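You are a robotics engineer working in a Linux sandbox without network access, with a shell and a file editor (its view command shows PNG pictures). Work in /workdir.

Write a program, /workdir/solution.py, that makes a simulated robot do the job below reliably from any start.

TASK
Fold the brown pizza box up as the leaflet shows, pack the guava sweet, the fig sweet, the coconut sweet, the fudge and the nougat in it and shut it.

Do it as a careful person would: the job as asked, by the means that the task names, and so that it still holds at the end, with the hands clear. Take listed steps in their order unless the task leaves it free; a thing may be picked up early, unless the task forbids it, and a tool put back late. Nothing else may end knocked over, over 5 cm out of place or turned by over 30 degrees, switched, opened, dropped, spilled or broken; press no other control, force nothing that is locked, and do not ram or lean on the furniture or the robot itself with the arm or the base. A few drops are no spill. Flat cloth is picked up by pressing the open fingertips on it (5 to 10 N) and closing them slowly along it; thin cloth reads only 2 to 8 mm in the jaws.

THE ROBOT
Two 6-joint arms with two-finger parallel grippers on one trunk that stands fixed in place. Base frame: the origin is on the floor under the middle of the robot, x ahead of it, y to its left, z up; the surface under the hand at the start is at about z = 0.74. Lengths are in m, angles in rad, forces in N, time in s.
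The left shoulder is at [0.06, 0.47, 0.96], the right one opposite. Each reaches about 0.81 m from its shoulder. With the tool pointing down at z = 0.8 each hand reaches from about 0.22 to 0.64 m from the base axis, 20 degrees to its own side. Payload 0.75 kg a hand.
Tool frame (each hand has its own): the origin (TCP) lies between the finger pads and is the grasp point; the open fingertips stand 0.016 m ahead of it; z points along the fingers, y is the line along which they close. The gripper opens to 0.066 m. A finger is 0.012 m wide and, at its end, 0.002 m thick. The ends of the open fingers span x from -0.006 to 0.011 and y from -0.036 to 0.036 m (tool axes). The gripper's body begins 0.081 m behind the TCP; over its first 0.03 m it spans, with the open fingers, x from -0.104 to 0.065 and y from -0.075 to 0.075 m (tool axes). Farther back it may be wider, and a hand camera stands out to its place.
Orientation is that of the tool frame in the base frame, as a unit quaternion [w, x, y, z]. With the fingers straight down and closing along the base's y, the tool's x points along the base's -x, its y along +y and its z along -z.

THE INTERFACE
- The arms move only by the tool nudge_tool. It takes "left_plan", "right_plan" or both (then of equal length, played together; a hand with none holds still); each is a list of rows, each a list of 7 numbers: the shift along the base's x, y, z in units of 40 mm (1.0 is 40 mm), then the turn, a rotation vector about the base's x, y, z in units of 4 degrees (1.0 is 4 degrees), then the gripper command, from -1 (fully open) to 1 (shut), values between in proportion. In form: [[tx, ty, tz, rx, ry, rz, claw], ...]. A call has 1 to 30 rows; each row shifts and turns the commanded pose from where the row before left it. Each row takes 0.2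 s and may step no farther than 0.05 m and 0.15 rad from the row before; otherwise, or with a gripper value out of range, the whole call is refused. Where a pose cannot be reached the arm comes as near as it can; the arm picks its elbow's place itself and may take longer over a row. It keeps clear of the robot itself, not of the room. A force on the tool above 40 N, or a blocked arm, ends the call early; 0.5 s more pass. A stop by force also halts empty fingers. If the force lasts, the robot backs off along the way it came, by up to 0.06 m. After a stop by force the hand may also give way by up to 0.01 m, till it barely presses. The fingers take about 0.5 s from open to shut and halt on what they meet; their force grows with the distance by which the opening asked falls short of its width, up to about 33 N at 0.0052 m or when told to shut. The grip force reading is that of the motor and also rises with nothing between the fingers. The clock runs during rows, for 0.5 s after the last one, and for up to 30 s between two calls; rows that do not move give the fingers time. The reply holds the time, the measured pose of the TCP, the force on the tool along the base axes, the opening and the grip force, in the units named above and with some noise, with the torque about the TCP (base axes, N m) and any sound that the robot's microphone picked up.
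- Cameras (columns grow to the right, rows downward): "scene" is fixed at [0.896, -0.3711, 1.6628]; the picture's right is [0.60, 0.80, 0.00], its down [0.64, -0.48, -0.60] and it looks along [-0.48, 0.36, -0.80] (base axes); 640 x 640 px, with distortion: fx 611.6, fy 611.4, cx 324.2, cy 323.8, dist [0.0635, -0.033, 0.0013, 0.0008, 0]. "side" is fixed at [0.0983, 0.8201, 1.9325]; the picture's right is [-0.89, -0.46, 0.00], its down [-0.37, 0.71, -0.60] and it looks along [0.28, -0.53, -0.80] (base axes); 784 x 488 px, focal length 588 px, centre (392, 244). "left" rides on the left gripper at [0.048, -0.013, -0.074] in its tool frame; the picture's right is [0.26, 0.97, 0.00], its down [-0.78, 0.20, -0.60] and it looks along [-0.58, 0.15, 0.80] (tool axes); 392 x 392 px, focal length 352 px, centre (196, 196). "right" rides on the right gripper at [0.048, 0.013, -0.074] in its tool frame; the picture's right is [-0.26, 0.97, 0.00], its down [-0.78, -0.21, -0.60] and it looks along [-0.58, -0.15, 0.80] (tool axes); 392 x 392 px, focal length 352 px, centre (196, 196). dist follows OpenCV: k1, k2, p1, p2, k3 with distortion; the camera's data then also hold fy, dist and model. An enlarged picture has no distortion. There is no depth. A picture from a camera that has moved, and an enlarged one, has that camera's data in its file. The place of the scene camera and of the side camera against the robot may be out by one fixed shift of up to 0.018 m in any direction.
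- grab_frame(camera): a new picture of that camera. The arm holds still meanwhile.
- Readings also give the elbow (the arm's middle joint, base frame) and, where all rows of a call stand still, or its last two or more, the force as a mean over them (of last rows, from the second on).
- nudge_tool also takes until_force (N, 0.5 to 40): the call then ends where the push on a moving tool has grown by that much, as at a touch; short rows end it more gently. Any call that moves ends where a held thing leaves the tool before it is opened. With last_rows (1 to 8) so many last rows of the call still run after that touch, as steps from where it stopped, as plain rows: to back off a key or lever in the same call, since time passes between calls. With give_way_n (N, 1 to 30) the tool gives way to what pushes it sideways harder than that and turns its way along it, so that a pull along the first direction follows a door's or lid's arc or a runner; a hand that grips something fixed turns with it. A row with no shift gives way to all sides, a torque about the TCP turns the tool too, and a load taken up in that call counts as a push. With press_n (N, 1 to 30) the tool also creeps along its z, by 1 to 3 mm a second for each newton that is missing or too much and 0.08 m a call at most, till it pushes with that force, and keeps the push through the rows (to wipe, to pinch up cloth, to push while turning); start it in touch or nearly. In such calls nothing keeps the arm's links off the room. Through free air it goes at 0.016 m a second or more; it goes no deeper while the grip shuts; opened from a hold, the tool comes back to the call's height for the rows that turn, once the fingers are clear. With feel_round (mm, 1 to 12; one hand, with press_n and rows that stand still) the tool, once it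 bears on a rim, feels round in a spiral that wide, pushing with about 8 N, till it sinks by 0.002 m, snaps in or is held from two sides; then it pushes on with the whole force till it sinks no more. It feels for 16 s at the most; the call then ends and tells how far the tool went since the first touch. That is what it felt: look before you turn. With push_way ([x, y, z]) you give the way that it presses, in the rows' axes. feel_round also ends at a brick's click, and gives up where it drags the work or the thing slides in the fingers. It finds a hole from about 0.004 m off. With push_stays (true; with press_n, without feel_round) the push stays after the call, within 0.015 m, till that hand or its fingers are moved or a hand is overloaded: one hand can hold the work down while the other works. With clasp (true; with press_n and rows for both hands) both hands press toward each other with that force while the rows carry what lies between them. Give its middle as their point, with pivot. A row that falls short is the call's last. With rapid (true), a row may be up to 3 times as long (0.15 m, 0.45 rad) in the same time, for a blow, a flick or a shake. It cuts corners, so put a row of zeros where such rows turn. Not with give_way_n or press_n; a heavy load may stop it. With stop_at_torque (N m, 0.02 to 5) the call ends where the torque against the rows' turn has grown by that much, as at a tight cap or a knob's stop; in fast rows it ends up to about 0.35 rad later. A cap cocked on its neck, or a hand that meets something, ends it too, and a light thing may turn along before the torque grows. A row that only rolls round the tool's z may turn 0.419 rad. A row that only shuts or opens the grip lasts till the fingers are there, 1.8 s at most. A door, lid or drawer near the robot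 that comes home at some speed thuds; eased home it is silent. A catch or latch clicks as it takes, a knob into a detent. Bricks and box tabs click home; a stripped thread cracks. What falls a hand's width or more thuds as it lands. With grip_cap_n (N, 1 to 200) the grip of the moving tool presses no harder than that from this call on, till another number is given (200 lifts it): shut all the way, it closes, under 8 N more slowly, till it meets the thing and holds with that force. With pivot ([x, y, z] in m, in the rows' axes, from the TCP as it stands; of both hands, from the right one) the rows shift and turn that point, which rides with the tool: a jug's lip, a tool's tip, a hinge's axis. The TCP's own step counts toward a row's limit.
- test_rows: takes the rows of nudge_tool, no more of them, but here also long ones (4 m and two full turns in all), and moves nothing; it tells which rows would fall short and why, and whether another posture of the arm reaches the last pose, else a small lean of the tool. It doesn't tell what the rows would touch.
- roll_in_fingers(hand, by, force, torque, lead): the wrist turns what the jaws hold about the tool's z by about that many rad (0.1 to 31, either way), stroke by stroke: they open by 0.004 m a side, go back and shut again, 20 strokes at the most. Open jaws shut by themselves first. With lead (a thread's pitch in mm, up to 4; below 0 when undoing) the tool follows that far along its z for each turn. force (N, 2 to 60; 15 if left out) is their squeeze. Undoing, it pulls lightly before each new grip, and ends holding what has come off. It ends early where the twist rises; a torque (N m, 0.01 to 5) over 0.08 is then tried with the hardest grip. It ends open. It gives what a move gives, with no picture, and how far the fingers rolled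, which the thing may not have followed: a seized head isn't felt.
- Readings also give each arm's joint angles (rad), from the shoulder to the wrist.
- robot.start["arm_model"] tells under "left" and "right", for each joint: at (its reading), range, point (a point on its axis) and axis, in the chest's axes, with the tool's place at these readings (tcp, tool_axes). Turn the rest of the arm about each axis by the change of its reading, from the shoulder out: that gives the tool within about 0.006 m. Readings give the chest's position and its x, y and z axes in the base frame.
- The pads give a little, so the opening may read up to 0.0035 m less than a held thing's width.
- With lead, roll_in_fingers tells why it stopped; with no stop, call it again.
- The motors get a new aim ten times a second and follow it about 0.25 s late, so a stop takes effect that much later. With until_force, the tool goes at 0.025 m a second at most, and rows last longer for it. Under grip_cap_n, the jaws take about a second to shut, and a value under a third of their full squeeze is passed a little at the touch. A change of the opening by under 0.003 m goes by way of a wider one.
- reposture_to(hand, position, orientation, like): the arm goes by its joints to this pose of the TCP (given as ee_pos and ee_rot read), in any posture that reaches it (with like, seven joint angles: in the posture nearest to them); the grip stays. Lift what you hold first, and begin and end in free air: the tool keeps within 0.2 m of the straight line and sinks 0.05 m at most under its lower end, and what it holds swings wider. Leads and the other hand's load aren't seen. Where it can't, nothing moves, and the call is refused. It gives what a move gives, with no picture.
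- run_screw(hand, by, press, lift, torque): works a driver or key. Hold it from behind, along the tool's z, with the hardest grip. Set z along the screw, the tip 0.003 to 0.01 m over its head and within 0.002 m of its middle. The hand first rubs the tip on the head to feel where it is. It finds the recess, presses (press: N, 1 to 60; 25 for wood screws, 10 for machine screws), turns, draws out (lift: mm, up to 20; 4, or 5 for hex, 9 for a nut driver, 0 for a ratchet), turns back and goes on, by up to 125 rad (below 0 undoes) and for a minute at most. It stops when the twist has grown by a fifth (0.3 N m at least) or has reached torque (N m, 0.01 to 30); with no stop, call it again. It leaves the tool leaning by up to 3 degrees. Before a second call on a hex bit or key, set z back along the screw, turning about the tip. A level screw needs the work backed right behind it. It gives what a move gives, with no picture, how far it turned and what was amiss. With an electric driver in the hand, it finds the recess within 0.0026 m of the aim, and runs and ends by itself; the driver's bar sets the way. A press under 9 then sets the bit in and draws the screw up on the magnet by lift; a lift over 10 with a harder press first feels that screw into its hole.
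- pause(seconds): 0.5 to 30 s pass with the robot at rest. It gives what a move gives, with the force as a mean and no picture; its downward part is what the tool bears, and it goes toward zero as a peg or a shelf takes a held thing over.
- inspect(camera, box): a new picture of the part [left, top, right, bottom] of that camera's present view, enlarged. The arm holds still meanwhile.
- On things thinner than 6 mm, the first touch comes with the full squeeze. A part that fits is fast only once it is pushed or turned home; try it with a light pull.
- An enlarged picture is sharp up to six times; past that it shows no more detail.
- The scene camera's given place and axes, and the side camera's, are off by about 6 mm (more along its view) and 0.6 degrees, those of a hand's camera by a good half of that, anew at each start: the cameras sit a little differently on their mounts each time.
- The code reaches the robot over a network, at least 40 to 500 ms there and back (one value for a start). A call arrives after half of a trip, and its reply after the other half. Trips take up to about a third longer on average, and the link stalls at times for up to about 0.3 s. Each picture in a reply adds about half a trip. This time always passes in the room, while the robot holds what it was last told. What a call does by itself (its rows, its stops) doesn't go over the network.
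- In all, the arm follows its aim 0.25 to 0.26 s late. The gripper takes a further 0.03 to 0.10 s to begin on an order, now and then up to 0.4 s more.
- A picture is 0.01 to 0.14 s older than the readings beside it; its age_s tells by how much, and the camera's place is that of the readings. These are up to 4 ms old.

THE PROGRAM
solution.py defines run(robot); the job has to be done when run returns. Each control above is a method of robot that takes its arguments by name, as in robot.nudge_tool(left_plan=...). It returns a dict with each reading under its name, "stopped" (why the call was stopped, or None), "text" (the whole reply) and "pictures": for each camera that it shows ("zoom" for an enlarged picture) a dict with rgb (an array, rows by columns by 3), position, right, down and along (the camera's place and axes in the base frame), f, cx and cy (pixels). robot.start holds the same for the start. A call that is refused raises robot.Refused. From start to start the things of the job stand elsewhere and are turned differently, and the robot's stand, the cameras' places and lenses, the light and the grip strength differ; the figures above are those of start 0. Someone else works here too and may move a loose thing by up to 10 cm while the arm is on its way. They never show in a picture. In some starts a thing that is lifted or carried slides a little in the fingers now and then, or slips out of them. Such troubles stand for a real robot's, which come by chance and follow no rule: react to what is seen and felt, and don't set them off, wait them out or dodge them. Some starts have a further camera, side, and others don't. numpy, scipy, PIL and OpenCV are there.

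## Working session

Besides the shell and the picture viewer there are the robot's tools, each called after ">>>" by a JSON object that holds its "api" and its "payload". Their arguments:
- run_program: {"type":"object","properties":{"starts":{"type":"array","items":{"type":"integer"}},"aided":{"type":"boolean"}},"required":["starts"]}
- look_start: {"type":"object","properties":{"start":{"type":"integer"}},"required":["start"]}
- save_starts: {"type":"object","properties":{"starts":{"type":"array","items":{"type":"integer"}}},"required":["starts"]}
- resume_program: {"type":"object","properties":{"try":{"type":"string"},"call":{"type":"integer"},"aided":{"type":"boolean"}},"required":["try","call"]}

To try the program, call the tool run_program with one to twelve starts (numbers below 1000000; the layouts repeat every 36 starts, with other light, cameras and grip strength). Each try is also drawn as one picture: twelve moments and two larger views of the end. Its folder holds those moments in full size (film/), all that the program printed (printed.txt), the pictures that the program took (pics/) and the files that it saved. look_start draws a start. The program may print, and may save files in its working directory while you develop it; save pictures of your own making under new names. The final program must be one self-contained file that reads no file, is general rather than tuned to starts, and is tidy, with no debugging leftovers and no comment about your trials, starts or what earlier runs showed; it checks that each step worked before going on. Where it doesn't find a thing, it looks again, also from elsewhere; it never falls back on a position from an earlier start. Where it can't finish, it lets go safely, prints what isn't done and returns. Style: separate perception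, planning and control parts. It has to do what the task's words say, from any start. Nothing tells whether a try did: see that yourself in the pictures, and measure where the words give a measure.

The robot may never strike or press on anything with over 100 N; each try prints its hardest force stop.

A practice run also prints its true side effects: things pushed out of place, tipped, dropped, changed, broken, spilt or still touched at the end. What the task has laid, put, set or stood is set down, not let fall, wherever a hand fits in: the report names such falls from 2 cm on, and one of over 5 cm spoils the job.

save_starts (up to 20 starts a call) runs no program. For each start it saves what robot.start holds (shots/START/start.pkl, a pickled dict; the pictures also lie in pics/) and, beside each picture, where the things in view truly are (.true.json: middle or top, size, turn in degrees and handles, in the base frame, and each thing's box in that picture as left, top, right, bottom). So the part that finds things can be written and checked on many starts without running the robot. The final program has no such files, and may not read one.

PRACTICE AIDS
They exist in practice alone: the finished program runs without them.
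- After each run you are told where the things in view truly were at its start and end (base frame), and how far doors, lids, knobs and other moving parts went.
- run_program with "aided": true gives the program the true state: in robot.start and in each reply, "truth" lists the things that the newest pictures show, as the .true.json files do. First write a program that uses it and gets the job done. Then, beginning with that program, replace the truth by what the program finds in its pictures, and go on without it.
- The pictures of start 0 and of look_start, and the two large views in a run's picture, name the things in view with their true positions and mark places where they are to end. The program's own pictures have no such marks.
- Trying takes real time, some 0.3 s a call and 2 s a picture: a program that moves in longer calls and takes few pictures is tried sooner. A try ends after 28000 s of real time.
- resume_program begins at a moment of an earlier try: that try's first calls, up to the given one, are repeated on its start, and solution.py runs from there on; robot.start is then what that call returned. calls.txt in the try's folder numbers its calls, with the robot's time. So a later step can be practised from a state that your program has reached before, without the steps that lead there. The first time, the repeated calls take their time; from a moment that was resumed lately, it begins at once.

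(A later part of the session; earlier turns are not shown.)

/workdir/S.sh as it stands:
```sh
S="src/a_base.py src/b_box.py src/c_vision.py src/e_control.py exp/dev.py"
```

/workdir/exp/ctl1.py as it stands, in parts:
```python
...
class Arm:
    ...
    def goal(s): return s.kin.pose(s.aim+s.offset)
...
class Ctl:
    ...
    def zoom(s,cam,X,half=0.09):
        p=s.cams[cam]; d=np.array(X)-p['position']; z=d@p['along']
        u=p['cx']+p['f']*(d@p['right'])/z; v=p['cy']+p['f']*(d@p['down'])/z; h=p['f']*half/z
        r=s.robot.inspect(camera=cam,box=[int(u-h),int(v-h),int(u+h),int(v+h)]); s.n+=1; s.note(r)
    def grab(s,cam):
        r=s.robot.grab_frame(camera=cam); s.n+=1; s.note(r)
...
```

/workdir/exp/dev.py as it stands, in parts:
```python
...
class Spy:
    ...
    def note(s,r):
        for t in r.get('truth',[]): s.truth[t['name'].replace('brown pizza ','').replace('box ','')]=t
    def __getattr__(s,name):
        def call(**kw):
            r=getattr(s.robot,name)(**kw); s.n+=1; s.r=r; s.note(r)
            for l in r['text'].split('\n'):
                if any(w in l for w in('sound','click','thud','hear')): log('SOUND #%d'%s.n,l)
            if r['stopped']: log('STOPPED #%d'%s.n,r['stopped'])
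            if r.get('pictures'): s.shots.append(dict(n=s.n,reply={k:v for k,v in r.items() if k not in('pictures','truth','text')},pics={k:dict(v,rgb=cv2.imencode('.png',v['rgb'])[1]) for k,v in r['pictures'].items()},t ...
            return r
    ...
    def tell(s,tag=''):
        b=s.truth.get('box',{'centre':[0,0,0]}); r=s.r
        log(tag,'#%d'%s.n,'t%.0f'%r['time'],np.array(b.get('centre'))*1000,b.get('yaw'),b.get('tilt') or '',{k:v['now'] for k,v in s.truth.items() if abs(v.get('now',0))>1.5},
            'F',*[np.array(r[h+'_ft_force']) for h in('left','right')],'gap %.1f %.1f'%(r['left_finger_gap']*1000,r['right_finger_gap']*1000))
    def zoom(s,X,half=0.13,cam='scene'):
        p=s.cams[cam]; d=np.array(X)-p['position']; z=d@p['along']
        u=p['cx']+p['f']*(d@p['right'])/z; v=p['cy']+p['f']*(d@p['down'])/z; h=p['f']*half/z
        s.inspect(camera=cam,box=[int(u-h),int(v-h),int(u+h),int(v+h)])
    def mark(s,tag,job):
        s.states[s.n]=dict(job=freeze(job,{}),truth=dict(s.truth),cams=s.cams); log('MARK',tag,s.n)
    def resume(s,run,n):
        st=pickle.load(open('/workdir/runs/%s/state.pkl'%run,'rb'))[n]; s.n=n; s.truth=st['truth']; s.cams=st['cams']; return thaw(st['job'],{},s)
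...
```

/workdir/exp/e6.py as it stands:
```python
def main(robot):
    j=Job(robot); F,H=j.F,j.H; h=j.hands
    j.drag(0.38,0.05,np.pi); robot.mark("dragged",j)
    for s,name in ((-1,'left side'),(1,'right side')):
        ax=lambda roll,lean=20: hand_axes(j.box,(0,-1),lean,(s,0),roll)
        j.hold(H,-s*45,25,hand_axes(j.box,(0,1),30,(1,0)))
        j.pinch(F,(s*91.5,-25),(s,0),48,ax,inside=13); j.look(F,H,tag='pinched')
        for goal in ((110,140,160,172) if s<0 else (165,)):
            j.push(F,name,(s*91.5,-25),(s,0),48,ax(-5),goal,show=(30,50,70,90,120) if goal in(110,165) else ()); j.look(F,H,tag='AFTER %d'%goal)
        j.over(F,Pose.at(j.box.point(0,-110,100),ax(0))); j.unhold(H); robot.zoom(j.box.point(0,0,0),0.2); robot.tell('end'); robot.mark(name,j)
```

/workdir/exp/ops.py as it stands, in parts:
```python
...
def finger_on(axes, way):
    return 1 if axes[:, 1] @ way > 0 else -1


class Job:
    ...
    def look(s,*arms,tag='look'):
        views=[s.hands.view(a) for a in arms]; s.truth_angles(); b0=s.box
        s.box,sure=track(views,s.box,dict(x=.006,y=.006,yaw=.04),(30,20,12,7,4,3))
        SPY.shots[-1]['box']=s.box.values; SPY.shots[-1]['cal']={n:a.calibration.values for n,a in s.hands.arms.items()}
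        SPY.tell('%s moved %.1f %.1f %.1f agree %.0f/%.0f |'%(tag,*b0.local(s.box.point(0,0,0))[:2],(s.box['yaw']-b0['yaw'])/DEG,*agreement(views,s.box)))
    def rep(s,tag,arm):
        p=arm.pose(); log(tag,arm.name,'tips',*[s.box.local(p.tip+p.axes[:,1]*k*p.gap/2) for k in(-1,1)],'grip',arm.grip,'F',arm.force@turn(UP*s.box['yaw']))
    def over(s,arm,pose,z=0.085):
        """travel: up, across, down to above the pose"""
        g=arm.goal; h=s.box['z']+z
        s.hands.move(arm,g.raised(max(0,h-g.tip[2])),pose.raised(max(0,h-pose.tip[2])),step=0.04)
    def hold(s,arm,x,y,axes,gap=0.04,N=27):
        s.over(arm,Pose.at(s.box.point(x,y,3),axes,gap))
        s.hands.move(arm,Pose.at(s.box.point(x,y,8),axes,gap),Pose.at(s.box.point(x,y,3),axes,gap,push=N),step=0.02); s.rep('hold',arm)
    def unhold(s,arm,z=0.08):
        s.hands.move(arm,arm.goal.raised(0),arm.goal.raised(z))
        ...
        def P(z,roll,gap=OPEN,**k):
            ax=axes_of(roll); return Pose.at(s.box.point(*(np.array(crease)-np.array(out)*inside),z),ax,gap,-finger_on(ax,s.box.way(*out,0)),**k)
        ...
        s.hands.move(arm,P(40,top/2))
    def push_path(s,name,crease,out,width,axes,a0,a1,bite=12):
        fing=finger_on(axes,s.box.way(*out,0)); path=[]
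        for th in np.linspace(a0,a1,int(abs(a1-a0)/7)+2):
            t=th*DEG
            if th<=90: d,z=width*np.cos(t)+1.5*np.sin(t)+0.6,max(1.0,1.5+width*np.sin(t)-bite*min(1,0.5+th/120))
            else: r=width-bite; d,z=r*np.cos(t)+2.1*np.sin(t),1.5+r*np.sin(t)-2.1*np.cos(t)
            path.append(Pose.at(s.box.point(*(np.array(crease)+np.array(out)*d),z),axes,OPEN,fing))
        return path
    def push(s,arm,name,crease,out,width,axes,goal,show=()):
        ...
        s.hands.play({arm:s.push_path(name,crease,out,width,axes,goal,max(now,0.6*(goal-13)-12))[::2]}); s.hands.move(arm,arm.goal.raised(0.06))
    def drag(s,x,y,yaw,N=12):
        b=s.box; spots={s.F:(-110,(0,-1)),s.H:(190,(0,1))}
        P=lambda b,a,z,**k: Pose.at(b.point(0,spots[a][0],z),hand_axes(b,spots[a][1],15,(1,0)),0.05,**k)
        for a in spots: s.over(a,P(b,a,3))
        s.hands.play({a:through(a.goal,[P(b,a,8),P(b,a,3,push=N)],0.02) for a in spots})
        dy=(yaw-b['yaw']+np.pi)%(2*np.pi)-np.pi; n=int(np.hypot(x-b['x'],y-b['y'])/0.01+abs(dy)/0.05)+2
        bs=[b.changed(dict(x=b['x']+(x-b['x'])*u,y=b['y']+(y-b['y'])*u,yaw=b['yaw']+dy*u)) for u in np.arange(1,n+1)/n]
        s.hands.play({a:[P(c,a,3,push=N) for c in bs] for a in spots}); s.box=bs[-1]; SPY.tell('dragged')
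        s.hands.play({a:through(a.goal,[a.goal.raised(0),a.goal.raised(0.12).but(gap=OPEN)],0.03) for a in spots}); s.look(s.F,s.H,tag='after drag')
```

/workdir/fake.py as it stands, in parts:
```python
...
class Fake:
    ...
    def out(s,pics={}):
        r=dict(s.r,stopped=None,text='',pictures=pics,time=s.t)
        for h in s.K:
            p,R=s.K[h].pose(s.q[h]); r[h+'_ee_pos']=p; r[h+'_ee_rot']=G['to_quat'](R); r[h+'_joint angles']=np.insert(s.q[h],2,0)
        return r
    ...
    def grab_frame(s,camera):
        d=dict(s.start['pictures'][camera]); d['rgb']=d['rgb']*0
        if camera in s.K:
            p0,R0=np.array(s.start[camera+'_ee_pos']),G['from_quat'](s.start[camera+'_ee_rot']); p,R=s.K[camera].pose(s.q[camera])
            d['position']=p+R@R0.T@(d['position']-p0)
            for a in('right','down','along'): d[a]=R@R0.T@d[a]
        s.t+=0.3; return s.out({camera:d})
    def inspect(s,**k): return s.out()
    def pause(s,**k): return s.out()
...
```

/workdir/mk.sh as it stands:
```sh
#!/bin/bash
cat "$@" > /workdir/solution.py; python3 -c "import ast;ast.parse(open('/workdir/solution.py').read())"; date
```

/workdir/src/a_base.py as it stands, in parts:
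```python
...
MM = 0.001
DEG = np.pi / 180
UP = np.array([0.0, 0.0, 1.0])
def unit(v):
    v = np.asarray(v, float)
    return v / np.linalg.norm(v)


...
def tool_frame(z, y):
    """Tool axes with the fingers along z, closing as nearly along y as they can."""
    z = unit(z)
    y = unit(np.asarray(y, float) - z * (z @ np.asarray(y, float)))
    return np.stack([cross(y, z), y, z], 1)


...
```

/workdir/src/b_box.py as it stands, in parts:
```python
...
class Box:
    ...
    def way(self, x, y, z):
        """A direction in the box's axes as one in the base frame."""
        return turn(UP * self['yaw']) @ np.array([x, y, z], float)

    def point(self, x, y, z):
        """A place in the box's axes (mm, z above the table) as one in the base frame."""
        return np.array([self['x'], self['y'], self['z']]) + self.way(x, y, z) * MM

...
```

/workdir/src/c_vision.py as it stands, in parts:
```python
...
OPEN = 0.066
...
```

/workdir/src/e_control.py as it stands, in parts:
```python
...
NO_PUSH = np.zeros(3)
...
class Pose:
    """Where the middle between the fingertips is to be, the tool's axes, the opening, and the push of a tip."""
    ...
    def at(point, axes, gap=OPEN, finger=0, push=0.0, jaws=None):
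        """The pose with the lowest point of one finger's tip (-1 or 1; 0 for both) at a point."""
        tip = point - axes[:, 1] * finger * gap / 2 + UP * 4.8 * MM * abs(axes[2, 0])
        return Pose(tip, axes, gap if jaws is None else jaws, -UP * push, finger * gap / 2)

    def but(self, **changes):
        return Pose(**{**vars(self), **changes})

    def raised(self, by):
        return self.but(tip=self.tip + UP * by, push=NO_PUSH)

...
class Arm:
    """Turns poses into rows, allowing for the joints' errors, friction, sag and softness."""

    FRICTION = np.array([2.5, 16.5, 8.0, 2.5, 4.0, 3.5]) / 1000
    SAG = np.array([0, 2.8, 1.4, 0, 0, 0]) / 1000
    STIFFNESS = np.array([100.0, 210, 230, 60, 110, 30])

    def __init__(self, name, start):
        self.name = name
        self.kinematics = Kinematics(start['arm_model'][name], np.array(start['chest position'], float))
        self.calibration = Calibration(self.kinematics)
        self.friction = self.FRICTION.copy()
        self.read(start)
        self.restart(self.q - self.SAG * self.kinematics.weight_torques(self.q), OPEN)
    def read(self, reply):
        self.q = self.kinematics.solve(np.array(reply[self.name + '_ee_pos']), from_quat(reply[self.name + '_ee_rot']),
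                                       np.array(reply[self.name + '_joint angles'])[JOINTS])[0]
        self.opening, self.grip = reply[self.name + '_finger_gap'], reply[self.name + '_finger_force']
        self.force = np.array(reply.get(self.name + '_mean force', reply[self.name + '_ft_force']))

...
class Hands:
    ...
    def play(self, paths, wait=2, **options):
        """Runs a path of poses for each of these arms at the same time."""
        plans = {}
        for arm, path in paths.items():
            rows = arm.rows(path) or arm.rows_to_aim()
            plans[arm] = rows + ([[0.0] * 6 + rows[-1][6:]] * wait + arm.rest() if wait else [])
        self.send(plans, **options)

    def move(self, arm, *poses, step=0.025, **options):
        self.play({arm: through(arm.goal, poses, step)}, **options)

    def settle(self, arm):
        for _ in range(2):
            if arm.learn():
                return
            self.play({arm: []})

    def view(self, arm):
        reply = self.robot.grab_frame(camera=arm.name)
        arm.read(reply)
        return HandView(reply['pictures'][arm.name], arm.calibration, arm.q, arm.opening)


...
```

```bash
cd /workdir; cat runs/012_start30/log.txt
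```

```text
tan+ N 0 mu 0 start err [ 0.4  0.5 -0.3] F [ 1.8 -0.3  1.6]
     err [ 0.7 -0.1 -1. ] F [ 3.7 -0.8  1.2] [0.34, 0.019, 0.741]
     err [-0.1 -0.9 -1.3] F [1.7 0.7 1.2] [0.34, 0.019, 0.741]
     err [-0.8 -1.2 -1.5] F [-5.3 -0.3  0.8] [0.34, 0.019, 0.741]
tan- N 0 mu 0 start err [-0.5 -0.7 -1.4] F [-5.7 -0.9  1.9]
     err [-1.2 -0.1 -2. ] F [-1.1  0.1 -0.2] [0.34, 0.019, 0.741]
     err [-1.5  0.1 -2. ] F [-2.4  0.5  0.4] [0.34, 0.019, 0.741]
     err [-1.1  0.4 -2.2] F [-7.7  0.3  1. ] [0.34, 0.019, 0.741]
tan+ N 6 mu 0 start err [-0.2 -0.4 -0.5] F [-8.6  0.4 12.8]
     err [ 0.1 -9.5 -0.3] F [ 1.4 -5.7 13.4] [0.339, 0.022, 0.741]
     err [ 0.1 -9.7 -0.4] F [ 0.5 -6.  11.9] [0.33, 0.028, 0.741]
     err [  0.3 -11.1  -0.3] F [-4.6 -5.9 12. ] [0.322, 0.034, 0.741]
tan- N 6 mu 0 start err [ 0.3 -8.5 -0.2] F [-4.4 -5.2 11. ]
     err [ 0.5  3.8 -0.3] F [1.9 2.  6. ] [0.32, 0.036, 0.741]
     err [ 0.  10.1 -0.4] F [4.9 5.  9.2] [0.323, 0.033, 0.741]
     err [ 0.2 10.6 -0.6] F [-6.8  4.1 11.2] [0.332, 0.027, 0.741]
tan+ N 16 mu 0 start err [ 0.1  9.4 -0.5] F [ 0.4  5.1 20. ]
     err [ 0.1 -2.6 -0.5] F [ 4.7 -2.1 22.9] [0.333, 0.026, 0.741]
     err [ -0.6 -14.2  -0.3] F [ 4.5 -8.6 22.3] [0.333, 0.026, 0.741]
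     err [ -0.5 -20.4   0. ] F [ -1.5 -10.6  23. ] [0.328, 0.029, 0.741]
tan- N 16 mu 0 start err [ -0.8 -19.6   0. ] F [ -1.1 -10.1  22.7]
     err [-0.6 -7.6 -0.1] F [ 8.6 -4.6 18. ] [0.327, 0.03, 0.741]
     err [-0.4  4.1 -0.6] F [ 4.9  1.8 15.3] [0.327, 0.03, 0.741]
     err [-0.9 15.4 -0.6] F [-5.5  8.4 19.9] [0.327, 0.03, 0.741]
out N 0 mu 0 start err [-1.7 -0.5 -5.5] F [-1.2  0.3 -3.9]
     err [-0.1 -0.  -1.4] F [-7.7  1.1  2.1] [0.333, 0.025, 0.741]
     err [ 0.2 -0.3 -1.1] F [-8.6  0.2  2.1] [0.333, 0.025, 0.741]
     err [ 0.7 -0.1 -0.6] F [-9.4  0.   1.5] [0.333, 0.025, 0.741]
in N 0 mu 0 start err [ 1.1  0.  -0.5] F [-9.7  0.   1.5]
     err [-0.4 -0.1 -4.3] F [10.4 -0.9 -3.5] [0.333, 0.025, 0.741]
     err [ 0.1  0.3 -4.4] F [10.   0.2 -3. ] [0.333, 0.025, 0.741]
     err [ 0.4  0.3 -3.9] F [ 9.2 -0.3 -3.5] [0.333, 0.025, 0.741]
out N 6 mu 0.5 start err [-1.8 -0.4 -0.7] F [-1.8 -0.8 17.9]
     err [-0.  -1.7 -0.5] F [-11.1   0.3  11.4] [0.341, 0.035, 0.741]
     err [ 1.1 -1.5 -0.5] F [-11.1   0.6   9.4] [0.348, 0.046, 0.741]
     err [ 0.8 -1.1 -0.7] F [-12.3  -0.3  10.2] [0.354, 0.056, 0.741]
in N 6 mu 0.5 start err [ 1.1 -0.8 -0.7] F [-8.2 -0.3  9.3]
     err [ 1.   0.2 -0.7] F [12.  -0.2  5.8] [0.348, 0.048, 0.741]
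     err [ 0.7  0.2 -0.3] F [11.7  0.   5.6] [0.342, 0.039, 0.741]
     err [ 0.6  0.4 -0.3] F [11.   0.2  5.3] [0.336, 0.031, 0.741]
out N 12 mu 0.5 start err [ 0.4  0.4 -0.3] F [ 6.5 -0.2  9.2]
     err [ 1.4 -0.4 -0.7] F [-13.2   0.   16.7] [0.343, 0.04, 0.741]
     err [ 1.8 -0.  -0.7] F [-14.8  -0.1  17.4] [0.349, 0.051, 0.741]
     err [ 2.   0.  -0.8] F [-14.8  -0.3  16.9] [0.356, 0.061, 0.741]
in N 12 mu 0.5 start err [ 1.8  0.3 -0.8] F [-5.  -0.2 15.9]
     err [-1.2  0.7 -0.7] F [12.7 -0.5 10.9] [0.349, 0.051, 0.741]
     err [-2.2  0.9 -0.4] F [13.2 -0.9 11.5] [0.342, 0.04, 0.741]
     err [-1.8  0.8 -0.6] F [ 9.7  1.  10. ] [0.336, 0.031, 0.741]
out N 6 mu 0 start err [-1.8  0.7 -0.5] F [-0.7 -0.1  4.1]
     err [-1.5 -0.4 -0.8] F [-13.2  -0.3  13.3] [0.342, 0.04, 0.741]
     err [-1.2 -0.7 -0.8] F [-12.5  -0.5  11. ] [0.349, 0.05, 0.741]
     err [-1.3 -0.7 -0.8] F [-13.1  -0.2  10. ] [0.354, 0.06, 0.741]
in N 6 mu 0 start err [-0.9 -0.6 -0.9] F [-12.8  -0.7  11.8]
     err [ 2.4  1.2 -0.5] F [11.6 -0.4  2.3] [0.35, 0.055, 0.741]
     err [ 2.7  1.6 -0.6] F [10.6 -0.1  3.1] [0.344, 0.047, 0.741]
     err [ 3.3  1.1 -0.2] F [7.8 0.6 2.1] [0.339, 0.039, 0.741]
```

```bash
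cd /workdir && python3 - <<'EOF'
s=open('src/e_control.py').read()
s=s.replace("np.array([100.0, 210, 230, 60, 110, 30])","np.array([140.0, 210, 230, 60, 110, 30])")
open('src/e_control.py','w').write(s)
s=open('exp/ops.py').read()
s=s.replace("def drag(s,x,y,yaw,N=12)","def drag(s,x,y,yaw,N=7)")
s=s.replace("s.hands.play({a:[P(c,a,3,push=N) for c in bs] for a in spots}); s.box=bs[-1]; SPY.tell('dragged')",
"""def path(a):
            ps=[P(c,a,3,push=N) for c in [b]+bs]
            return [q.but(push=q.push+unit(q.tip-p.tip)*0.5*N) for p,q in zip(ps,ps[1:])]
        s.hands.play({a:path(a) for a in spots}); s.box=bs[-1]; SPY.tell('dragged')""")
s=s.replace("""            path.append(Pose.at(s.box.point(*(np.array(crease)+np.array(out)*d),z),axes,OPEN,fing))
""","""            M=s.stiff(name)*(max(0,th-s.box[name]/DEG) if a1<a0 else min(max(0,th-s.box[name]/DEG),13+0.4*(th-13))) if a1>a0 else s.stiff(name)*max(0,th-0.6*(a0-13))
            f=M/(width if th<60 else width-bite*min(1,(th-60)/30))*1000
            path.append(Pose.at(s.box.point(*(np.array(crease)+np.array(out)*d),z),axes,OPEN,fing).but(push=f*(UP*np.cos(t)-s.box.way(*out,0)*np.sin(t))))
""")
s=s.replace("    def push_path(","    def stiff(s,name): return 0.0039*(0.65 if 'wing' in name else 1)\n    def push_path(")
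open('exp/ops.py','w').write(s)
EOF
. ./S.sh; ./mk.sh $S exp/ops.py exp/e6.py; python3 fake.py 30 2>&1 | tail -3
```

```text
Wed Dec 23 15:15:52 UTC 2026
time 165.7 misses 0
```

>>> {"api": "run_program", "payload": {"starts": [30], "aided": true}}

```text
start 30: the program crashed; ended at 17 s after 6 calls; force stops 0; side effects: none; picture: runs/013_start30/film.png
truly, at the start (base frame, m): brown pizza box middle [0.34, 0.019, 0.741], turned -178.0 degrees; guava sweet middle [0.309, 0.355, 0.753], turned -172.0 degrees; brown pizza box inside top [0.34, 0.017, 0.743], turned -178.0 degrees; fig sweet middle [0.333, 0.448, 0.754], turned -75.0 degrees; coconut sweet middle [0.545, 0.314, 0.751], turned -12.0 degrees; fudge middle [0.355, -0.457, 0.752], turned -75.0 degrees; nougat middle [0.451, -0.381, 0.752], turned -135.0 degrees; brown pizza box inner wall middle [0.335, 0.194, 0.741], turned to 0.0 degrees (shut 90.0, open 0.0); brown pizza box wall top middle [0.336, 0.167, 0.741], turned to -0.0 degrees (shut 90.0, open 0.0); brown pizza box front wall middle [0.337, 0.14, 0.741], turned to -0.0 degrees (shut 90.0, open 0.0); brown pizza box left front ear middle [0.452, 0.144, 0.741], turned to -0.0 degrees (shut 90.0, open 0.0); brown pizza box back wall middle [0.343, -0.102, 0.741], turned to -0.0 degrees (shut 90.0, open 0.0); brown pizza box lid middle [0.346, -0.217, 0.741], turned to 0.0 degrees (shut 90.0, open 0.0); brown pizza box right back ear middle [0.228, -0.104, 0.741], turned to 0.0 degrees (shut 90.0, open 0.0); brown pizza box right lid wing middle [0.241, -0.223, 0.741], turned to 0.0 degrees (shut 90.0, open 0.0); brown pizza box right front ear middle [0.221, 0.138, 0.741], turned to -0.0 degrees (shut 90.0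, open 0.0)
truly, at the end (base frame, m): brown pizza box middle [0.384, 0.045, 0.742], turned 179.0 degrees; guava sweet middle [0.309, 0.355, 0.753], turned -172.0 degrees; brown pizza box inside top [0.384, 0.043, 0.743], turned 179.0 degrees; fig sweet middle [0.333, 0.448, 0.754], turned -75.0 degrees; coconut sweet middle [0.545, 0.314, 0.751], turned -12.0 degrees; fudge middle [0.355, -0.457, 0.752], turned -75.0 degrees; nougat middle [0.451, -0.381, 0.752], turned -135.0 degrees; brown pizza box front wall middle [0.385, 0.165, 0.742], turned to 0.0 degrees (shut 90.0, open 0.0); brown pizza box wall top middle [0.386, 0.193, 0.742], turned to 0.2 degrees (shut 90.0, open 0.0); brown pizza box lid middle [0.38, -0.192, 0.741], turned to 0.0 degrees (shut 90.0, open 0.0); brown pizza box inner wall middle [0.386, 0.22, 0.742], turned to -0.0 degrees (shut 90.0, open 0.0); brown pizza box back wall middle [0.382, -0.076, 0.742], turned to -0.0 degrees (shut 90.0, open 0.0); brown pizza box left front ear middle [0.501, 0.165, 0.742], turned to 0.0 degrees (shut 90.0, open 0.0); brown pizza box left lid wing middle [0.486, -0.196, 0.742], turned to 0.2 degrees (shut 90.0, open 0.0); brown pizza box right front ear middle [0.27, 0.169, 0.742], turned to 0.0 degrees (shut 90.0, open 0.0); brown pizza box right lid wing middle [0.274, -0.193, 0.742], turned to 0.2 degrees (shut 90.0, open 0.0)
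truly, parts that move: brown pizza box inner wall turns from 90 (shut) to 0 (open) degrees: 0 at the start, 0 to 0 on the way, -0 at the end; brown pizza box wall top turns from 90 (shut) to 0 (open) degrees: -0 at the start, -0 to 0.2 on the way, 0.2 at the end; brown pizza box front wall turns from 90 (shut) to 0 (open) degrees: -0 at the start, -0 to -0 on the way, 0 at the end; brown pizza box left front ear turns from 90 (shut) to 0 (open) degrees: -0 at the start, -0 to -0 on the way, 0 at the end; brown pizza box back wall turns from 90 (shut) to 0 (open) degrees: -0 at the start, -0.1 to -0 on the way, -0 at the end; brown pizza box lid turns from 90 (shut) to 0 (open) degrees: 0 at the start, 0 to 0.1 on the way, 0 at the end; brown pizza box right back ear turns from 90 (shut) to 0 (open) degrees: 0 at the start, 0 to 0 on the way, 0 at the end; brown pizza box right lid wing turns from 90 (shut) to 0 (open) degrees: 0 at the start, 0 to 0.2 on the way, 0.2 at the end
Traceback (most recent call last):
  File "solution.py", line 691, in run
    try: main(SPY)
         ~~~~^^^^^
  File "solution.py", line 778, in main
    j.drag(0.38,0.05,np.pi); robot.mark("dragged",j)
    ~~~~~~^^^^^^^^^^^^^^^^^
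  File "solution.py", line 775, in drag
    s.hands.play({a:through(a.goal,[a.goal.raised(0),a.goal.raised(0.12).but(gap=OPEN)],0.03) for a in spots}); s.look(s.F,s.H,tag='after drag')
                                                                                                                ~~~~~~^^^^^^^^^^^^^^^^^^^^^^^^^^
  File "solution.py", line 717, in look
    views=[s.hands.view(a) for a in arms]; s.truth_angles(); b0=s.box
           ~~~~~~~~~~~~^^^
  File "solution.py", line 624, in view
    arm.read(reply)
    ~~~~~~~~^^^^^^^
  File "solution.py", line 525, in read
    self.q = self.kinematics.solve(np.array(reply[self.name + '_ee_pos']), from_quat(reply[self.name + '_ee_rot']),
                                            ~~~~~^^^^^^^^^^^^^^^^^^^^^^^
KeyError: 'left_ee_pos'
```

```bash
cd /workdir; cat runs/013_start30/log.txt | cut -c1-220
```

```text
dragged #4 t14 [384.  44. 742.] 179.0  {} F [-3.  -2.6  6.2] [-2.  -3.4 10.2] gap 50.3 49.9
```

```bash
cd /workdir && python3 - <<'EOF'
s=open('src/e_control.py').read()
s=s.replace("        arm.read(reply)\n        return HandView","        return HandView")
open('src/e_control.py','w').write(s)
s=open('exp/dev.py').read()
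s=s.replace("s.n+=1; s.r=r; s.note(r)","s.n+=1; s.note(r)\n            if 'left_ee_pos' in r: s.r=r").replace("reply={k:v for k,v in r.items() if","reply={k:v for k,v in s.r.items() if").replace("if r['stopped']:","if r.get('stopped'):")
open('exp/dev.py','w').write(s)
s=open('fake.py').read()
s=s.replace("return s.out({camera:d})","return dict(text='',stopped=None,pictures={camera:d})").replace("def inspect(s,**k): return s.out()","def inspect(s,**k): return dict(text='',stopped=None,pictures={})")
open('fake.py','w').write(s)
EOF
. ./S.sh; ./mk.sh $S exp/ops.py exp/e6.py; python3 fake.py 30 2>&1 | tail -3
```

```text
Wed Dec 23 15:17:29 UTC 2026
time 165.7 misses 0
```

>>> {"api": "run_program", "payload": {"starts": [30], "aided": true}}

```text
start 30: the program crashed; ended at 134 s after 77 calls; force stops 1, the hardest at 50 N; side effects: sweets box is still touched; picture: runs/014_start30/film.png
truly, at the start (base frame, m): brown pizza box middle [0.34, 0.019, 0.741], turned -178.0 degrees; guava sweet middle [0.309, 0.355, 0.753], turned -172.0 degrees; brown pizza box inside top [0.34, 0.017, 0.743], turned -178.0 degrees; fig sweet middle [0.333, 0.448, 0.754], turned -75.0 degrees; coconut sweet middle [0.545, 0.314, 0.751], turned -12.0 degrees; fudge middle [0.355, -0.457, 0.752], turned -75.0 degrees; nougat middle [0.451, -0.381, 0.752], turned -135.0 degrees; brown pizza box inner wall middle [0.335, 0.194, 0.741], turned to 0.0 degrees (shut 90.0, open 0.0); brown pizza box wall top middle [0.336, 0.167, 0.741], turned to -0.0 degrees (shut 90.0, open 0.0); brown pizza box front wall middle [0.337, 0.14, 0.741], turned to -0.0 degrees (shut 90.0, open 0.0); brown pizza box left front ear middle [0.452, 0.144, 0.741], turned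 to -0.0 degrees (shut 90.0, open 0.0); brown pizza box back wall middle [0.343, -0.102, 0.741], turned to -0.0 degrees (shut 90.0, open 0.0); brown pizza box lid middle [0.346, -0.217, 0.741], turned to 0.0 degrees (shut 90.0, open 0.0); brown pizza box right back ear middle [0.228, -0.104, 0.741], turned to 0.0 degrees (shut 90.0, open 0.0); brown pizza box right lid wing middle [0.241, -0.223, 0.741], turned to 0.0 degrees (shut 90.0, open 0.0); brown pizza box right front ear middle [0.221, 0.138, 0.741], turned to -0.0 degrees (shut 90.0, open 0.0)
truly, at the end (base frame, m): brown pizza box middle [0.382, 0.047, 0.741], turned -180.0 degrees; guava sweet middle [0.309, 0.355, 0.753], turned -172.0 degrees; brown pizza box inside top [0.382, 0.045, 0.743], turned -180.0 degrees; fig sweet middle [0.333, 0.448, 0.754], turned -75.0 degrees; coconut sweet middle [0.545, 0.314, 0.751], turned -12.0 degrees; fudge middle [0.355, -0.457, 0.752], turned -75.0 degrees; nougat middle [0.451, -0.381, 0.752], turned -135.0 degrees; brown pizza box right side middle [0.267, 0.046, 0.746], turned to 9.9 degrees (shut 90.0, open 0.0); brown pizza box left side middle [0.476, 0.047, 0.766], turned to 84.0 degrees (shut 90.0, open 0.0); brown pizza box right front ear middle [0.266, 0.169, 0.746], turned to 0.1 degrees (shut 90.0, open 0.0); brown pizza box back wall middle [0.383, -0.074, 0.742], turned to 0.1 degrees (shut 90.0, open 0.0); brown pizza box left back ear middle [0.482, -0.073, 0.765], turned to -10.7 degrees (shut 90.0, open 0.0); brown pizza box front wall middle [0.382, 0.167, 0.742], turned to 0.0 degrees (shut 90.0, open 0.0); brown pizza box right back ear middle [0.267, -0.074, 0.746], turned to 0.2 degrees (shut 90.0, open 0.0); brown pizza box wall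 top middle [0.382, 0.195, 0.742], turned to 0.2 degrees (shut 90.0, open 0.0); brown pizza box left front ear middle [0.481, 0.169, 0.765], turned to -10.8 degrees (shut 90.0, open 0.0)
truly, parts that move: brown pizza box inner wall turns from 90 (shut) to 0 (open) degrees: 0 at the start, 0 to 0 on the way, -0 at the end; brown pizza box wall top turns from 90 (shut) to 0 (open) degrees: -0 at the start, -0 to 0.2 on the way, 0.2 at the end; brown pizza box front wall turns from 90 (shut) to 0 (open) degrees: -0 at the start, -0 to 0.1 on the way, 0 at the end; brown pizza box left front ear turns from 90 (shut) to 0 (open) degrees: -0 at the start, -28.5 to -0 on the way, -10.8 at the end; brown pizza box back wall turns from 90 (shut) to 0 (open) degrees: -0 at the start, -0.1 to 0.2 on the way, 0.1 at the end; brown pizza box lid turns from 90 (shut) to 0 (open) degrees: 0 at the start, 0 to 0.1 on the way, 0 at the end; brown pizza box right back ear turns from 90 (shut) to 0 (open) degrees: 0 at the start, 0 to 0.2 on the way, 0.2 at the end; brown pizza box right lid wing turns from 90 (shut) to 0 (open) degrees: 0 at the start, 0 to 0.3 on the way, 0.3 at the end
Traceback (most recent call last):
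  File "solution.py", line 691, in run
    try: main(SPY)
         ~~~~^^^^^
  File "solution.py", line 782, in main
    j.pinch(F,(s*91.5,-25),(s,0),48,ax,inside=13); j.look(F,H,tag='pinched')
    ~~~~~~~^^^^^^^^^^^^^^^^^^^^^^^^^^^^^^^^^^^^^^
  File "solution.py", line 742, in pinch
    s.hands.play({arm:[P(3,top,g,push=f,jaws=arm.opening) for f in (N*0.6,N*0.3,2)]+[P(6,top,OPEN)]},grip_cap_n=200,wait=0)
    ~~~~~~~~~~~~^^^^^^^^^^^^^^^^^^^^^^^^^^^^^^^^^^^^^^^^^^^^^^^^^^^^^^^^^^^^^^^^^^^^^^^^^^^^^^^^^^^^^^^^^^^^^^^^^^^^^^^^^^^
  File "solution.py", line 611, in play
    self.send(plans, **options)
    ~~~~~~~~~^^^^^^^^^^^^^^^^^^
  File "solution.py", line 603, in send
    self.take(self.robot.nudge_tool(**{key: rows[first:first + 30] for key, rows in plans.items()}, **options))
    ~~~~~~~~~^^^^^^^^^^^^^^^^^^^^^^^^^^^^^^^^^^^^^^^^^^^^^^^^^^^^^^^^^^^^^^^^^^^^^^^^^^^^^^^^^^^^^^^^^^^^^^^^^^
  File "solution.py", line 597, in take
    raise Setback(reply['stopped'])
<run_path>.Setback: stopped in row 2 (left hand): the force on the tool passed its limit at 50 N (the readings are from after the stop); the commanded pose is now the measured one
```

```bash
cd /workdir; cat runs/014_start30/log.txt | cut -c1-220
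```

```text
dragged #4 t14 [384.  45. 742.] 179.0  {} F [-2.7 -2.7  5.9] [-3.9 -4.6  9.7] gap 50.3 50.0
after drag moved 1.4 1.8 -0.1 agree 282/353 | #7 t17 [384.  45. 742.] 179.0  {} F [-1.4  1.  -2. ] [-0.6 -0.8 -1.4] gap 66.0 66.0
MARK dragged 7
hold right tips [25.5 26.2  4.8] [65.5 26.4  4.6] grip 0.0 F [-1.9 -0.5 33.7]
  pre-pinch moved -0.2 0.1 0.0 agree 131/141 | #12 t28 [384.  45. 741.] 179.0  {} F [ 4.2 -4.3 -0.3] [ 3.4  3.5 29.5] gap 66.0 40.0
above left tips [-78.9 -24.1  11. ] [-144.8  -24.3    8.2] grip 0.1 F [ 5.2 -2.8  0.8]
press left tips [-77.6 -25.5   2.7] [-142.9  -24.9   -0.1] grip 0.0 F [-3.3  3.3 27.1]
squeeze left tips [-79.1 -26.1   2.4] [-138.6  -25.8   -0.1] grip 14.1 F [ 1.   0.3 19. ]
rolled left tips [-85.9 -26.3   2.7] [-85.9 -26.3   2.7] grip 2.8 F [ 3.9  2.8 16.3]
    #16 t36 [384.  45. 741.] 179.0  {} F [-3.9 -2.8 16.3] [ 2.4  3.1 29.4] gap 0.0 39.8
pinched moved 0.2 -1.0 0.1 agree 159/178 | #20 t40 [384.  45. 741.] 179.0  {} F [-0.5 -0.4  0.9] [ 3.2  3.5 28.3] gap 66.0 39.8
  pre-push moved -0.1 0.8 -0.0 agree 130/140 | #25 t48 [384.  45. 741.] 179.0  {} F [-1.2  0.8  0.4] [ 2.3  3.5 27.9] gap 66.0 39.8
  at 30 left tips [-67.8 -24.9  19.2] [-133.5  -24.7   13.6] grip 0.1 F [-8.5  6.6 -2.8]
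      #26 t50 [384.  45. 741.] 179.0  {'left side': 1.8} F [ 8.5 -6.6 -2.8] [ 1.5  3.1 27.9] gap 66.0 39.8
  at 50 left tips [-55.7 -23.8  29.7] [-121.4  -23.5   23.7] grip 0.0 F [-8.6  6.3 -2.6]
      #27 t52 [384.  45. 741.] 179.0  {'left side': 1.8} F [ 8.6 -6.3 -2.6] [ 2.1  2.5 28.5] gap 66.0 39.8
  at 70 left tips [-39.4 -21.7  36.2] [-105.1  -21.9   29.9] grip 0.0 F [-8.3  7.  -3.3]
      #28 t53 [384.  45. 741.] 179.0  {'left side': 1.8} F [ 8.3 -7.  -3.3] [ 2.   2.6 28.9] gap 66.0 39.8
  at 90 left tips [-17.9 -20.4  37.1] [-83.5 -20.3  29.9] grip 0.1 F [-8.6  6.8 -3.7]
      #29 t54 [384.  45. 741.] 179.0  {'left side': 1.8} F [ 8.6 -6.8 -3.7] [ 2.4  2.2 27.8] gap 66.0 39.8
  at 110 left tips [ -3.6 -23.2  31. ] [-69.2 -23.1  23.4] grip 0.0 F [-0.7  0.5 -1.4]
      #30 t56 [384.  45. 741.] 179.0  {'left side': 1.8} F [ 0.7 -0.5 -1.4] [ 1.6  2.3 28.3] gap 66.0 39.8
AFTER 110 moved -0.2 0.5 -0.0 agree 158/175 | #35 t62 [384.  45. 741.] 179.0  {'left side': 1.8} F [ 2.1 -1.  -0.4] [ 2.   3.2 28.1] gap 66.0 39.8
  pre-push moved 0.5 -0.6 0.0 agree 131/142 | #40 t69 [384.  45. 741.] 179.0  {'left side': 1.8} F [ 7.7 -4.5 -1.9] [ 1.1  2.1 28.8] gap 66.0 39.8
  at 140 left tips [  2.4 -25.8  33.2] [-63.4 -25.6  27.7] grip 0.9 F [-6.   0.3  3. ]
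      #41 t75 [382.  47. 741.] -180.0  {'left front ear': -3.6, 'left side': 136.3, 'left back ear': -3.6} F [ 6.  -0.3  3. ] [ 0.2  2.6 28. ] gap 66.0 39.8
AFTER 140 moved 0.7 -1.3 0.8 agree 147/169 | #45 t79 [382.  47. 741.] -180.0  {'left side': 72.3} F [ 1.5 -1.6 -1.9] [ 0.2  2.4 29.1] gap 66.0 39.8
  pre-push moved 0.6 -1.5 0.0 agree 122/135 | #49 t84 [382.  47. 741.] -180.0  {'left side': 72.3} F [-3.6  2.7 -0.4] [ 1.3  1.  28.6] gap 66.0 39.8
  at 160 left tips [  1.8 -25.   27.8] [-64.1 -25.   22.9] grip 0.1 F [-4.8 -0.9 11. ]
      #50 t89 [382.  47. 741.] -180.0  {'left front ear': -20.0, 'left side': 143.6, 'left back ear': -19.9} F [ 4.8  1.  11. ] [ 1.7  2.9 28.4] gap 66.0 39.8
AFTER 160 moved -0.6 1.7 -0.0 agree 144/167 | #54 t94 [382.  46. 741.] -180.0  {'left front ear': -5.7, 'left side': 79.8, 'left back ear': -5.7} F [ 1.9 -2.  -1.2] [ 0.5  2.7 29.7] gap 66.0 39.8
  pre-push moved 0.3 -0.2 -0.0 agree 92/105 | #57 t98 [382.  46. 741.] -180.0  {'left front ear': -5.7, 'left side': 79.8, 'left back ear': -5.7} F [-1.8  0.4 -0.3] [-0.3  1.6 28. ] gap 66.0 39.8
  at 172 left tips [  2.8 -24.3  24.6] [-63.1 -24.4  20.3] grip 0.0 F [-3.8 -0.7 15.7]
      #58 t102 [382.  46. 741.] -180.0  {'left front ear': -28.5, 'left side': 147.2, 'left back ear': -28.4} F [ 3.8  0.8 15.7] [ 1.3  2.8 29.2] gap 66.0 39.8
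AFTER 172 moved -0.3 0.7 0.0 agree 118/139 | #62 t107 [382.  46. 741.] -180.0  {'left front ear': -10.8, 'left side': 84.0, 'left back ear': -10.7} F [ 2.8 -2.  -0.2] [ 0.6  2.6 28.1] gap 66.0 39.8
end #65 t112 [382.  47. 741.] -180.0  {'left front ear': -10.8, 'left side': 84.0, 'left back ear': -10.7} F [-0.1 -1.4 -0.3] [ 0.9  1.3 -1. ] gap 66.0 40.0
MARK left side 65
hold right tips [-64.   25.7   4.2] [-23.9  25.8   4.2] grip 0.3 F [-1.  -2.  28.3]
  pre-pinch moved 0.3 -1.8 0.2 agree 146/154 | #72 t125 [382.  47. 741.] -180.0  {'left front ear': -10.8, 'left side': 84.0, 'left back ear': -10.7} F [ 0.1 -1.4 -1. ] [ 6.2  5.7 28.5] gap 66.0 40.1
above left tips [145.8 -25.3   5.8] [ 79.9 -25.    9.1] grip 0.0 F [ 1.7 -2.3  0. ]
press left tips [146.7 -26.9   0.6] [ 80.8 -26.9   3.1] grip 0.1 F [ 1.3 -2.8 25. ]
squeeze left tips [140.2 -27.    0.4] [ 84.5 -26.9   2.8] grip 10.1 F [ 0.1 -4.6 23. ]
rolled left tips [133.  -27.1  24.2] [ 87.7 -25.6   3.4] grip 13.4 F [ 13.1 -13.7  32.2]
    #76 t133 [382.  47. 741.] -180.0  {'left front ear': -10.8, 'right side': 30.0, 'left side': 84.0, 'left back ear': -10.7} F [-13.3  13.5  32.2] [ 5.7  5.1 28.2] gap 49.8 40.1
STOPPED #77 stopped in row 2 (left hand): the force on the tool passed its limit at 50 N (the readings are from after the stop); the commanded pose is now the measured one
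```

```bash
cd /workdir && cat >> exp/ops.py <<'EOF'
    def axes(s,arm,lean,close):
        """lean: box xy vector in degrees towards which the hand leans back"""
        close=s.box.way(*close,0); back=s.box.way(*np.tan(np.array(lean)*DEG),1)
        ax=tool_frame(-back,close); out=np.array([0.6,-0.8 if arm.name=='left' else 0.8,0])
        return ax*[-1,-1,1] if ax[:,0]@out>0 else ax
    def arc(s,name,crease,out,width,axes,angles,rest,top,preload,k):
        fing=finger_on(axes,s.box.way(*out,0)); o=s.box.way(*out,0); path=[]
        b0=min(10,max(0,1.5+width*np.sin(rest*DEG)-1.5*np.cos(rest*DEG)-0.5))
        for th in angles:
            t=th*DEG; u=o*np.cos(t)+UP*np.sin(t); n=o*np.sin(t)-UP*np.cos(t)
            bite=np.interp(th,[40,85],[b0,10]); down=-UP if th<90 else -u
            p=s.box.point(*crease,1.5)+(u*width+n*1.5+o*0.6+down*bite)*MM
            M=k*max(0,min(th-rest,13+0.4*(th-13)) if top is None else th-0.6*(top-13))
            f=-n*M/(width-bite*np.sin(min(t,np.pi/2)))*1000-u*preload*np.interp(th,[30,55],[1,0])
            path.append(Pose.at(p,axes,OPEN,fing).but(push=f))
        return path
    def lift(s,arm,name,crease,out,width,axes,goal,preload,k,show=(),rest=None):
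        now=min(s.box[name]/DEG,88) if rest is None else rest; o=s.box.way(*out,0)
        A=lambda angles,top=None,pre=preload: s.arc(name,crease,out,width,axes,angles,now,top,pre,k)
        first=A([now],pre=0)[0]; start=first.but(tip=first.tip+o*0.007+UP*0.004)
        s.over(arm,start); s.hands.move(arm,start); s.hands.settle(arm); s.look(arm,tag='  pre-lift')
        first=A([now],pre=0)[0]; down=-UP*(3 if now<6 else 0); p1=A([now])[0]
        s.hands.move(arm,first.but(tip=first.tip+o*0.006,push=down),first.but(push=down*(1+0*o)+o*down[2]*0.8),p1.but(push=p1.push+down*0.7),step=0.004,wait=0); s.rep('  loaded',arm)
        a=now
        for b in [v for v in show if now<v<goal]+[goal]:
            s.hands.play({arm:A(np.linspace(a,b,int((b-a)/5)+2)[1:])},wait=2 if b==goal else 0); s.rep('  at %d'%b,arm); SPY.tell('     '); a=b
        s.hands.play({arm:A(np.linspace(goal,max(now,0.6*(goal-13)-10),int(goal/25)+2),goal,0)},wait=0)
        s.hands.move(arm,arm.goal.but(tip=arm.goal.tip+o*0.008,push=NO_PUSH),arm.goal.but(tip=arm.goal.tip+o*0.008).raised(0.05))
EOF
cat > exp/e8.py <<'EOF'
def main(robot):
    j=robot.resume('014_start30',65); F,H=j.F,j.H; h=j.hands
    def tries(arm,name,crease,out,width,ax,goal,P,k):
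        for t in range(3):
            j.lift(arm,name,crease,out,width,ax,goal,P,k,show=(10,20,30,50,80,120)); j.look(F,H,tag='AFTER %s try %d'%(name,t))
            if j.box[name]>25*DEG: break
    j.hold(H,-45,25,j.axes(H,(0,30),(1,0)))
    tries(F,'right side',(91.5,-25),(1,0),48,j.axes(F,(5,-20),(1,0)),145,6,0.0039)
    j.over(F,Pose.at(j.box.point(0,-110,100),j.axes(F,(0,-20),(1,0)))); j.unhold(H); robot.mark('sides',j)
    j.over(H,Pose.at(j.box.point(0,300,100),j.axes(H,(0,15),(1,0))))
    for s,name,roll,P in ((-1,'left lid wing',10,8),(1,'right lid wing',0,6)):
        j.hold(F,-s*35,185,j.axes(F,(0,-30),(1,0)))
        tries(H,name,(s*87.5,245),(s,0),39.7,j.axes(H,(s*roll,15),(1,0)),170,P,0.0039*171/186)
        j.over(H,Pose.at(j.box.point(0,300,100),j.axes(H,(0,15),(1,0)))); j.unhold(F)
    j.hold(F,0,200,j.axes(F,(0,-30),(1,0)))
    tries(H,'lid flap',(0,327.5),(0,1),39.5,j.axes(H,(0,20),(0,1)),170,6,0.0039*162/186)
    j.over(H,Pose.at(j.box.point(0,300,100),j.axes(H,(0,15),(1,0)))); j.unhold(F); robot.zoom(j.box.point(0,100,0),0.28); robot.tell('end'); robot.mark('lid',j)
EOF
. ./S.sh; ./mk.sh $S exp/ops.py exp/e8.py; python3 fake.py 30 014_start30 65 2>&1 | tail -3;  grep MISS /tmp/fake/log.txt | head -5
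```

```text
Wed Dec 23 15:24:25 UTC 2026
time 350.9000000000004 misses 39
MISS left 0.042657954113885954 [ 415.1 -135.6  824. ]
MISS left 0.1252344947650211 [ 415.1 -135.6  805.3]
MISS left 0.13667426279922848 [ 415.1 -135.6  786.7]
MISS left 0.14948830304015107 [ 415.1 -135.6  768. ]
MISS left 0.1637645963242759 [ 415.1 -135.6  749.4]
```

>>> {"api": "resume_program", "payload": {"try": "014_start30", "call": 65, "aided": true}}

```text
start 30: the program ran to its end; ended at 469 s after 209 calls; force stops 0; side effects: none; picture: runs/015_start30/film.png
truly, at the start (base frame, m): brown pizza box middle [0.34, 0.019, 0.741], turned -178.0 degrees; guava sweet middle [0.309, 0.355, 0.753], turned -172.0 degrees; brown pizza box inside top [0.34, 0.017, 0.743], turned -178.0 degrees; fig sweet middle [0.333, 0.448, 0.754], turned -75.0 degrees; coconut sweet middle [0.545, 0.314, 0.751], turned -12.0 degrees; fudge middle [0.355, -0.457, 0.752], turned -75.0 degrees; nougat middle [0.451, -0.381, 0.752], turned -135.0 degrees; brown pizza box inner wall middle [0.335, 0.194, 0.741], turned to 0.0 degrees (shut 90.0, open 0.0); brown pizza box wall top middle [0.336, 0.167, 0.741], turned to -0.0 degrees (shut 90.0, open 0.0); brown pizza box front wall middle [0.337, 0.14, 0.741], turned to -0.0 degrees (shut 90.0, open 0.0); brown pizza box left front ear middle [0.452, 0.144, 0.741], turned to -0.0 degrees (shut 90.0, open 0.0); brown pizza box back wall middle [0.343, -0.102, 0.741], turned to -0.0 degrees (shut 90.0, open 0.0); brown pizza box lid middle [0.346, -0.217, 0.741], turned to 0.0 degrees (shut 90.0, open 0.0); brown pizza box right back ear middle [0.228, -0.104, 0.741], turned to 0.0 degrees (shut 90.0, open 0.0); brown pizza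 box right lid wing middle [0.241, -0.223, 0.741], turned to 0.0 degrees (shut 90.0, open 0.0); brown pizza box right front ear middle [0.221, 0.138, 0.741], turned to -0.0 degrees (shut 90.0, open 0.0)
truly, at the end (base frame, m): brown pizza box middle [0.412, 0.085, 0.742], turned -176.0 degrees; guava sweet middle [0.309, 0.355, 0.753], turned -172.0 degrees; brown pizza box inside top [0.412, 0.083, 0.743], turned -176.0 degrees; fig sweet middle [0.333, 0.448, 0.754], turned -75.0 degrees; coconut sweet middle [0.545, 0.314, 0.751], turned -12.0 degrees; fudge middle [0.355, -0.457, 0.752], turned -75.0 degrees; nougat middle [0.451, -0.381, 0.752], turned -135.0 degrees; brown pizza box lid flap middle [0.433, -0.261, 0.742], turned to 0.0 degrees (shut 90.0, open 0.0); brown pizza box lid middle [0.426, -0.151, 0.741], turned to 0.0 degrees (shut 90.0, open 0.0); brown pizza box left lid wing middle [0.532, -0.147, 0.742], turned to 0.4 degrees (shut 90.0, open 0.0); brown pizza box right lid wing middle [0.321, -0.16, 0.742], turned to 0.5 degrees (shut 90.0, open 0.0); brown pizza box back wall middle [0.419, -0.035, 0.742], turned to -0.0 degrees (shut 90.0, open 0.0); brown pizza box left back ear middle [0.518, -0.028, 0.765], turned to -10.6 degrees (shut 90.0, open 0.0); brown pizza box right back ear middle [0.304, -0.042, 0.742], turned to 0.1 degrees (shut 90.0, open 0.0); brown pizza box left side middle [0.506, 0.091, 0.766], turned to 83.3 degrees (shut 90.0, open 0.0); brown pizza box right side middle [0.296, 0.078, 0.742], turned to 0.2 degrees (shut 90.0, open 0.0)
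truly, parts that move: brown pizza box inner wall turns from 90 (shut) to 0 (open) degrees: 0 at the start, 0 to 0 on the way, -0 at the end; brown pizza box wall top turns from 90 (shut) to 0 (open) degrees: -0 at the start, -0 to 0.2 on the way, 0.2 at the end; brown pizza box front wall turns from 90 (shut) to 0 (open) degrees: -0 at the start, -0 to 0.1 on the way, 0 at the end; brown pizza box left front ear turns from 90 (shut) to 0 (open) degrees: -0 at the start, -28.5 to -0 on the way, -10.7 at the end; brown pizza box back wall turns from 90 (shut) to 0 (open) degrees: -0 at the start, -0.1 to 0.2 on the way, -0 at the end; brown pizza box lid turns from 90 (shut) to 0 (open) degrees: 0 at the start, -0.1 to 0.1 on the way, 0 at the end; brown pizza box right back ear turns from 90 (shut) to 0 (open) degrees: 0 at the start, 0 to 0.2 on the way, 0.1 at the end; brown pizza box right lid wing turns from 90 (shut) to 0 (open) degrees: 0 at the start, 0 to 0.5 on the way, 0.5 at the end
```

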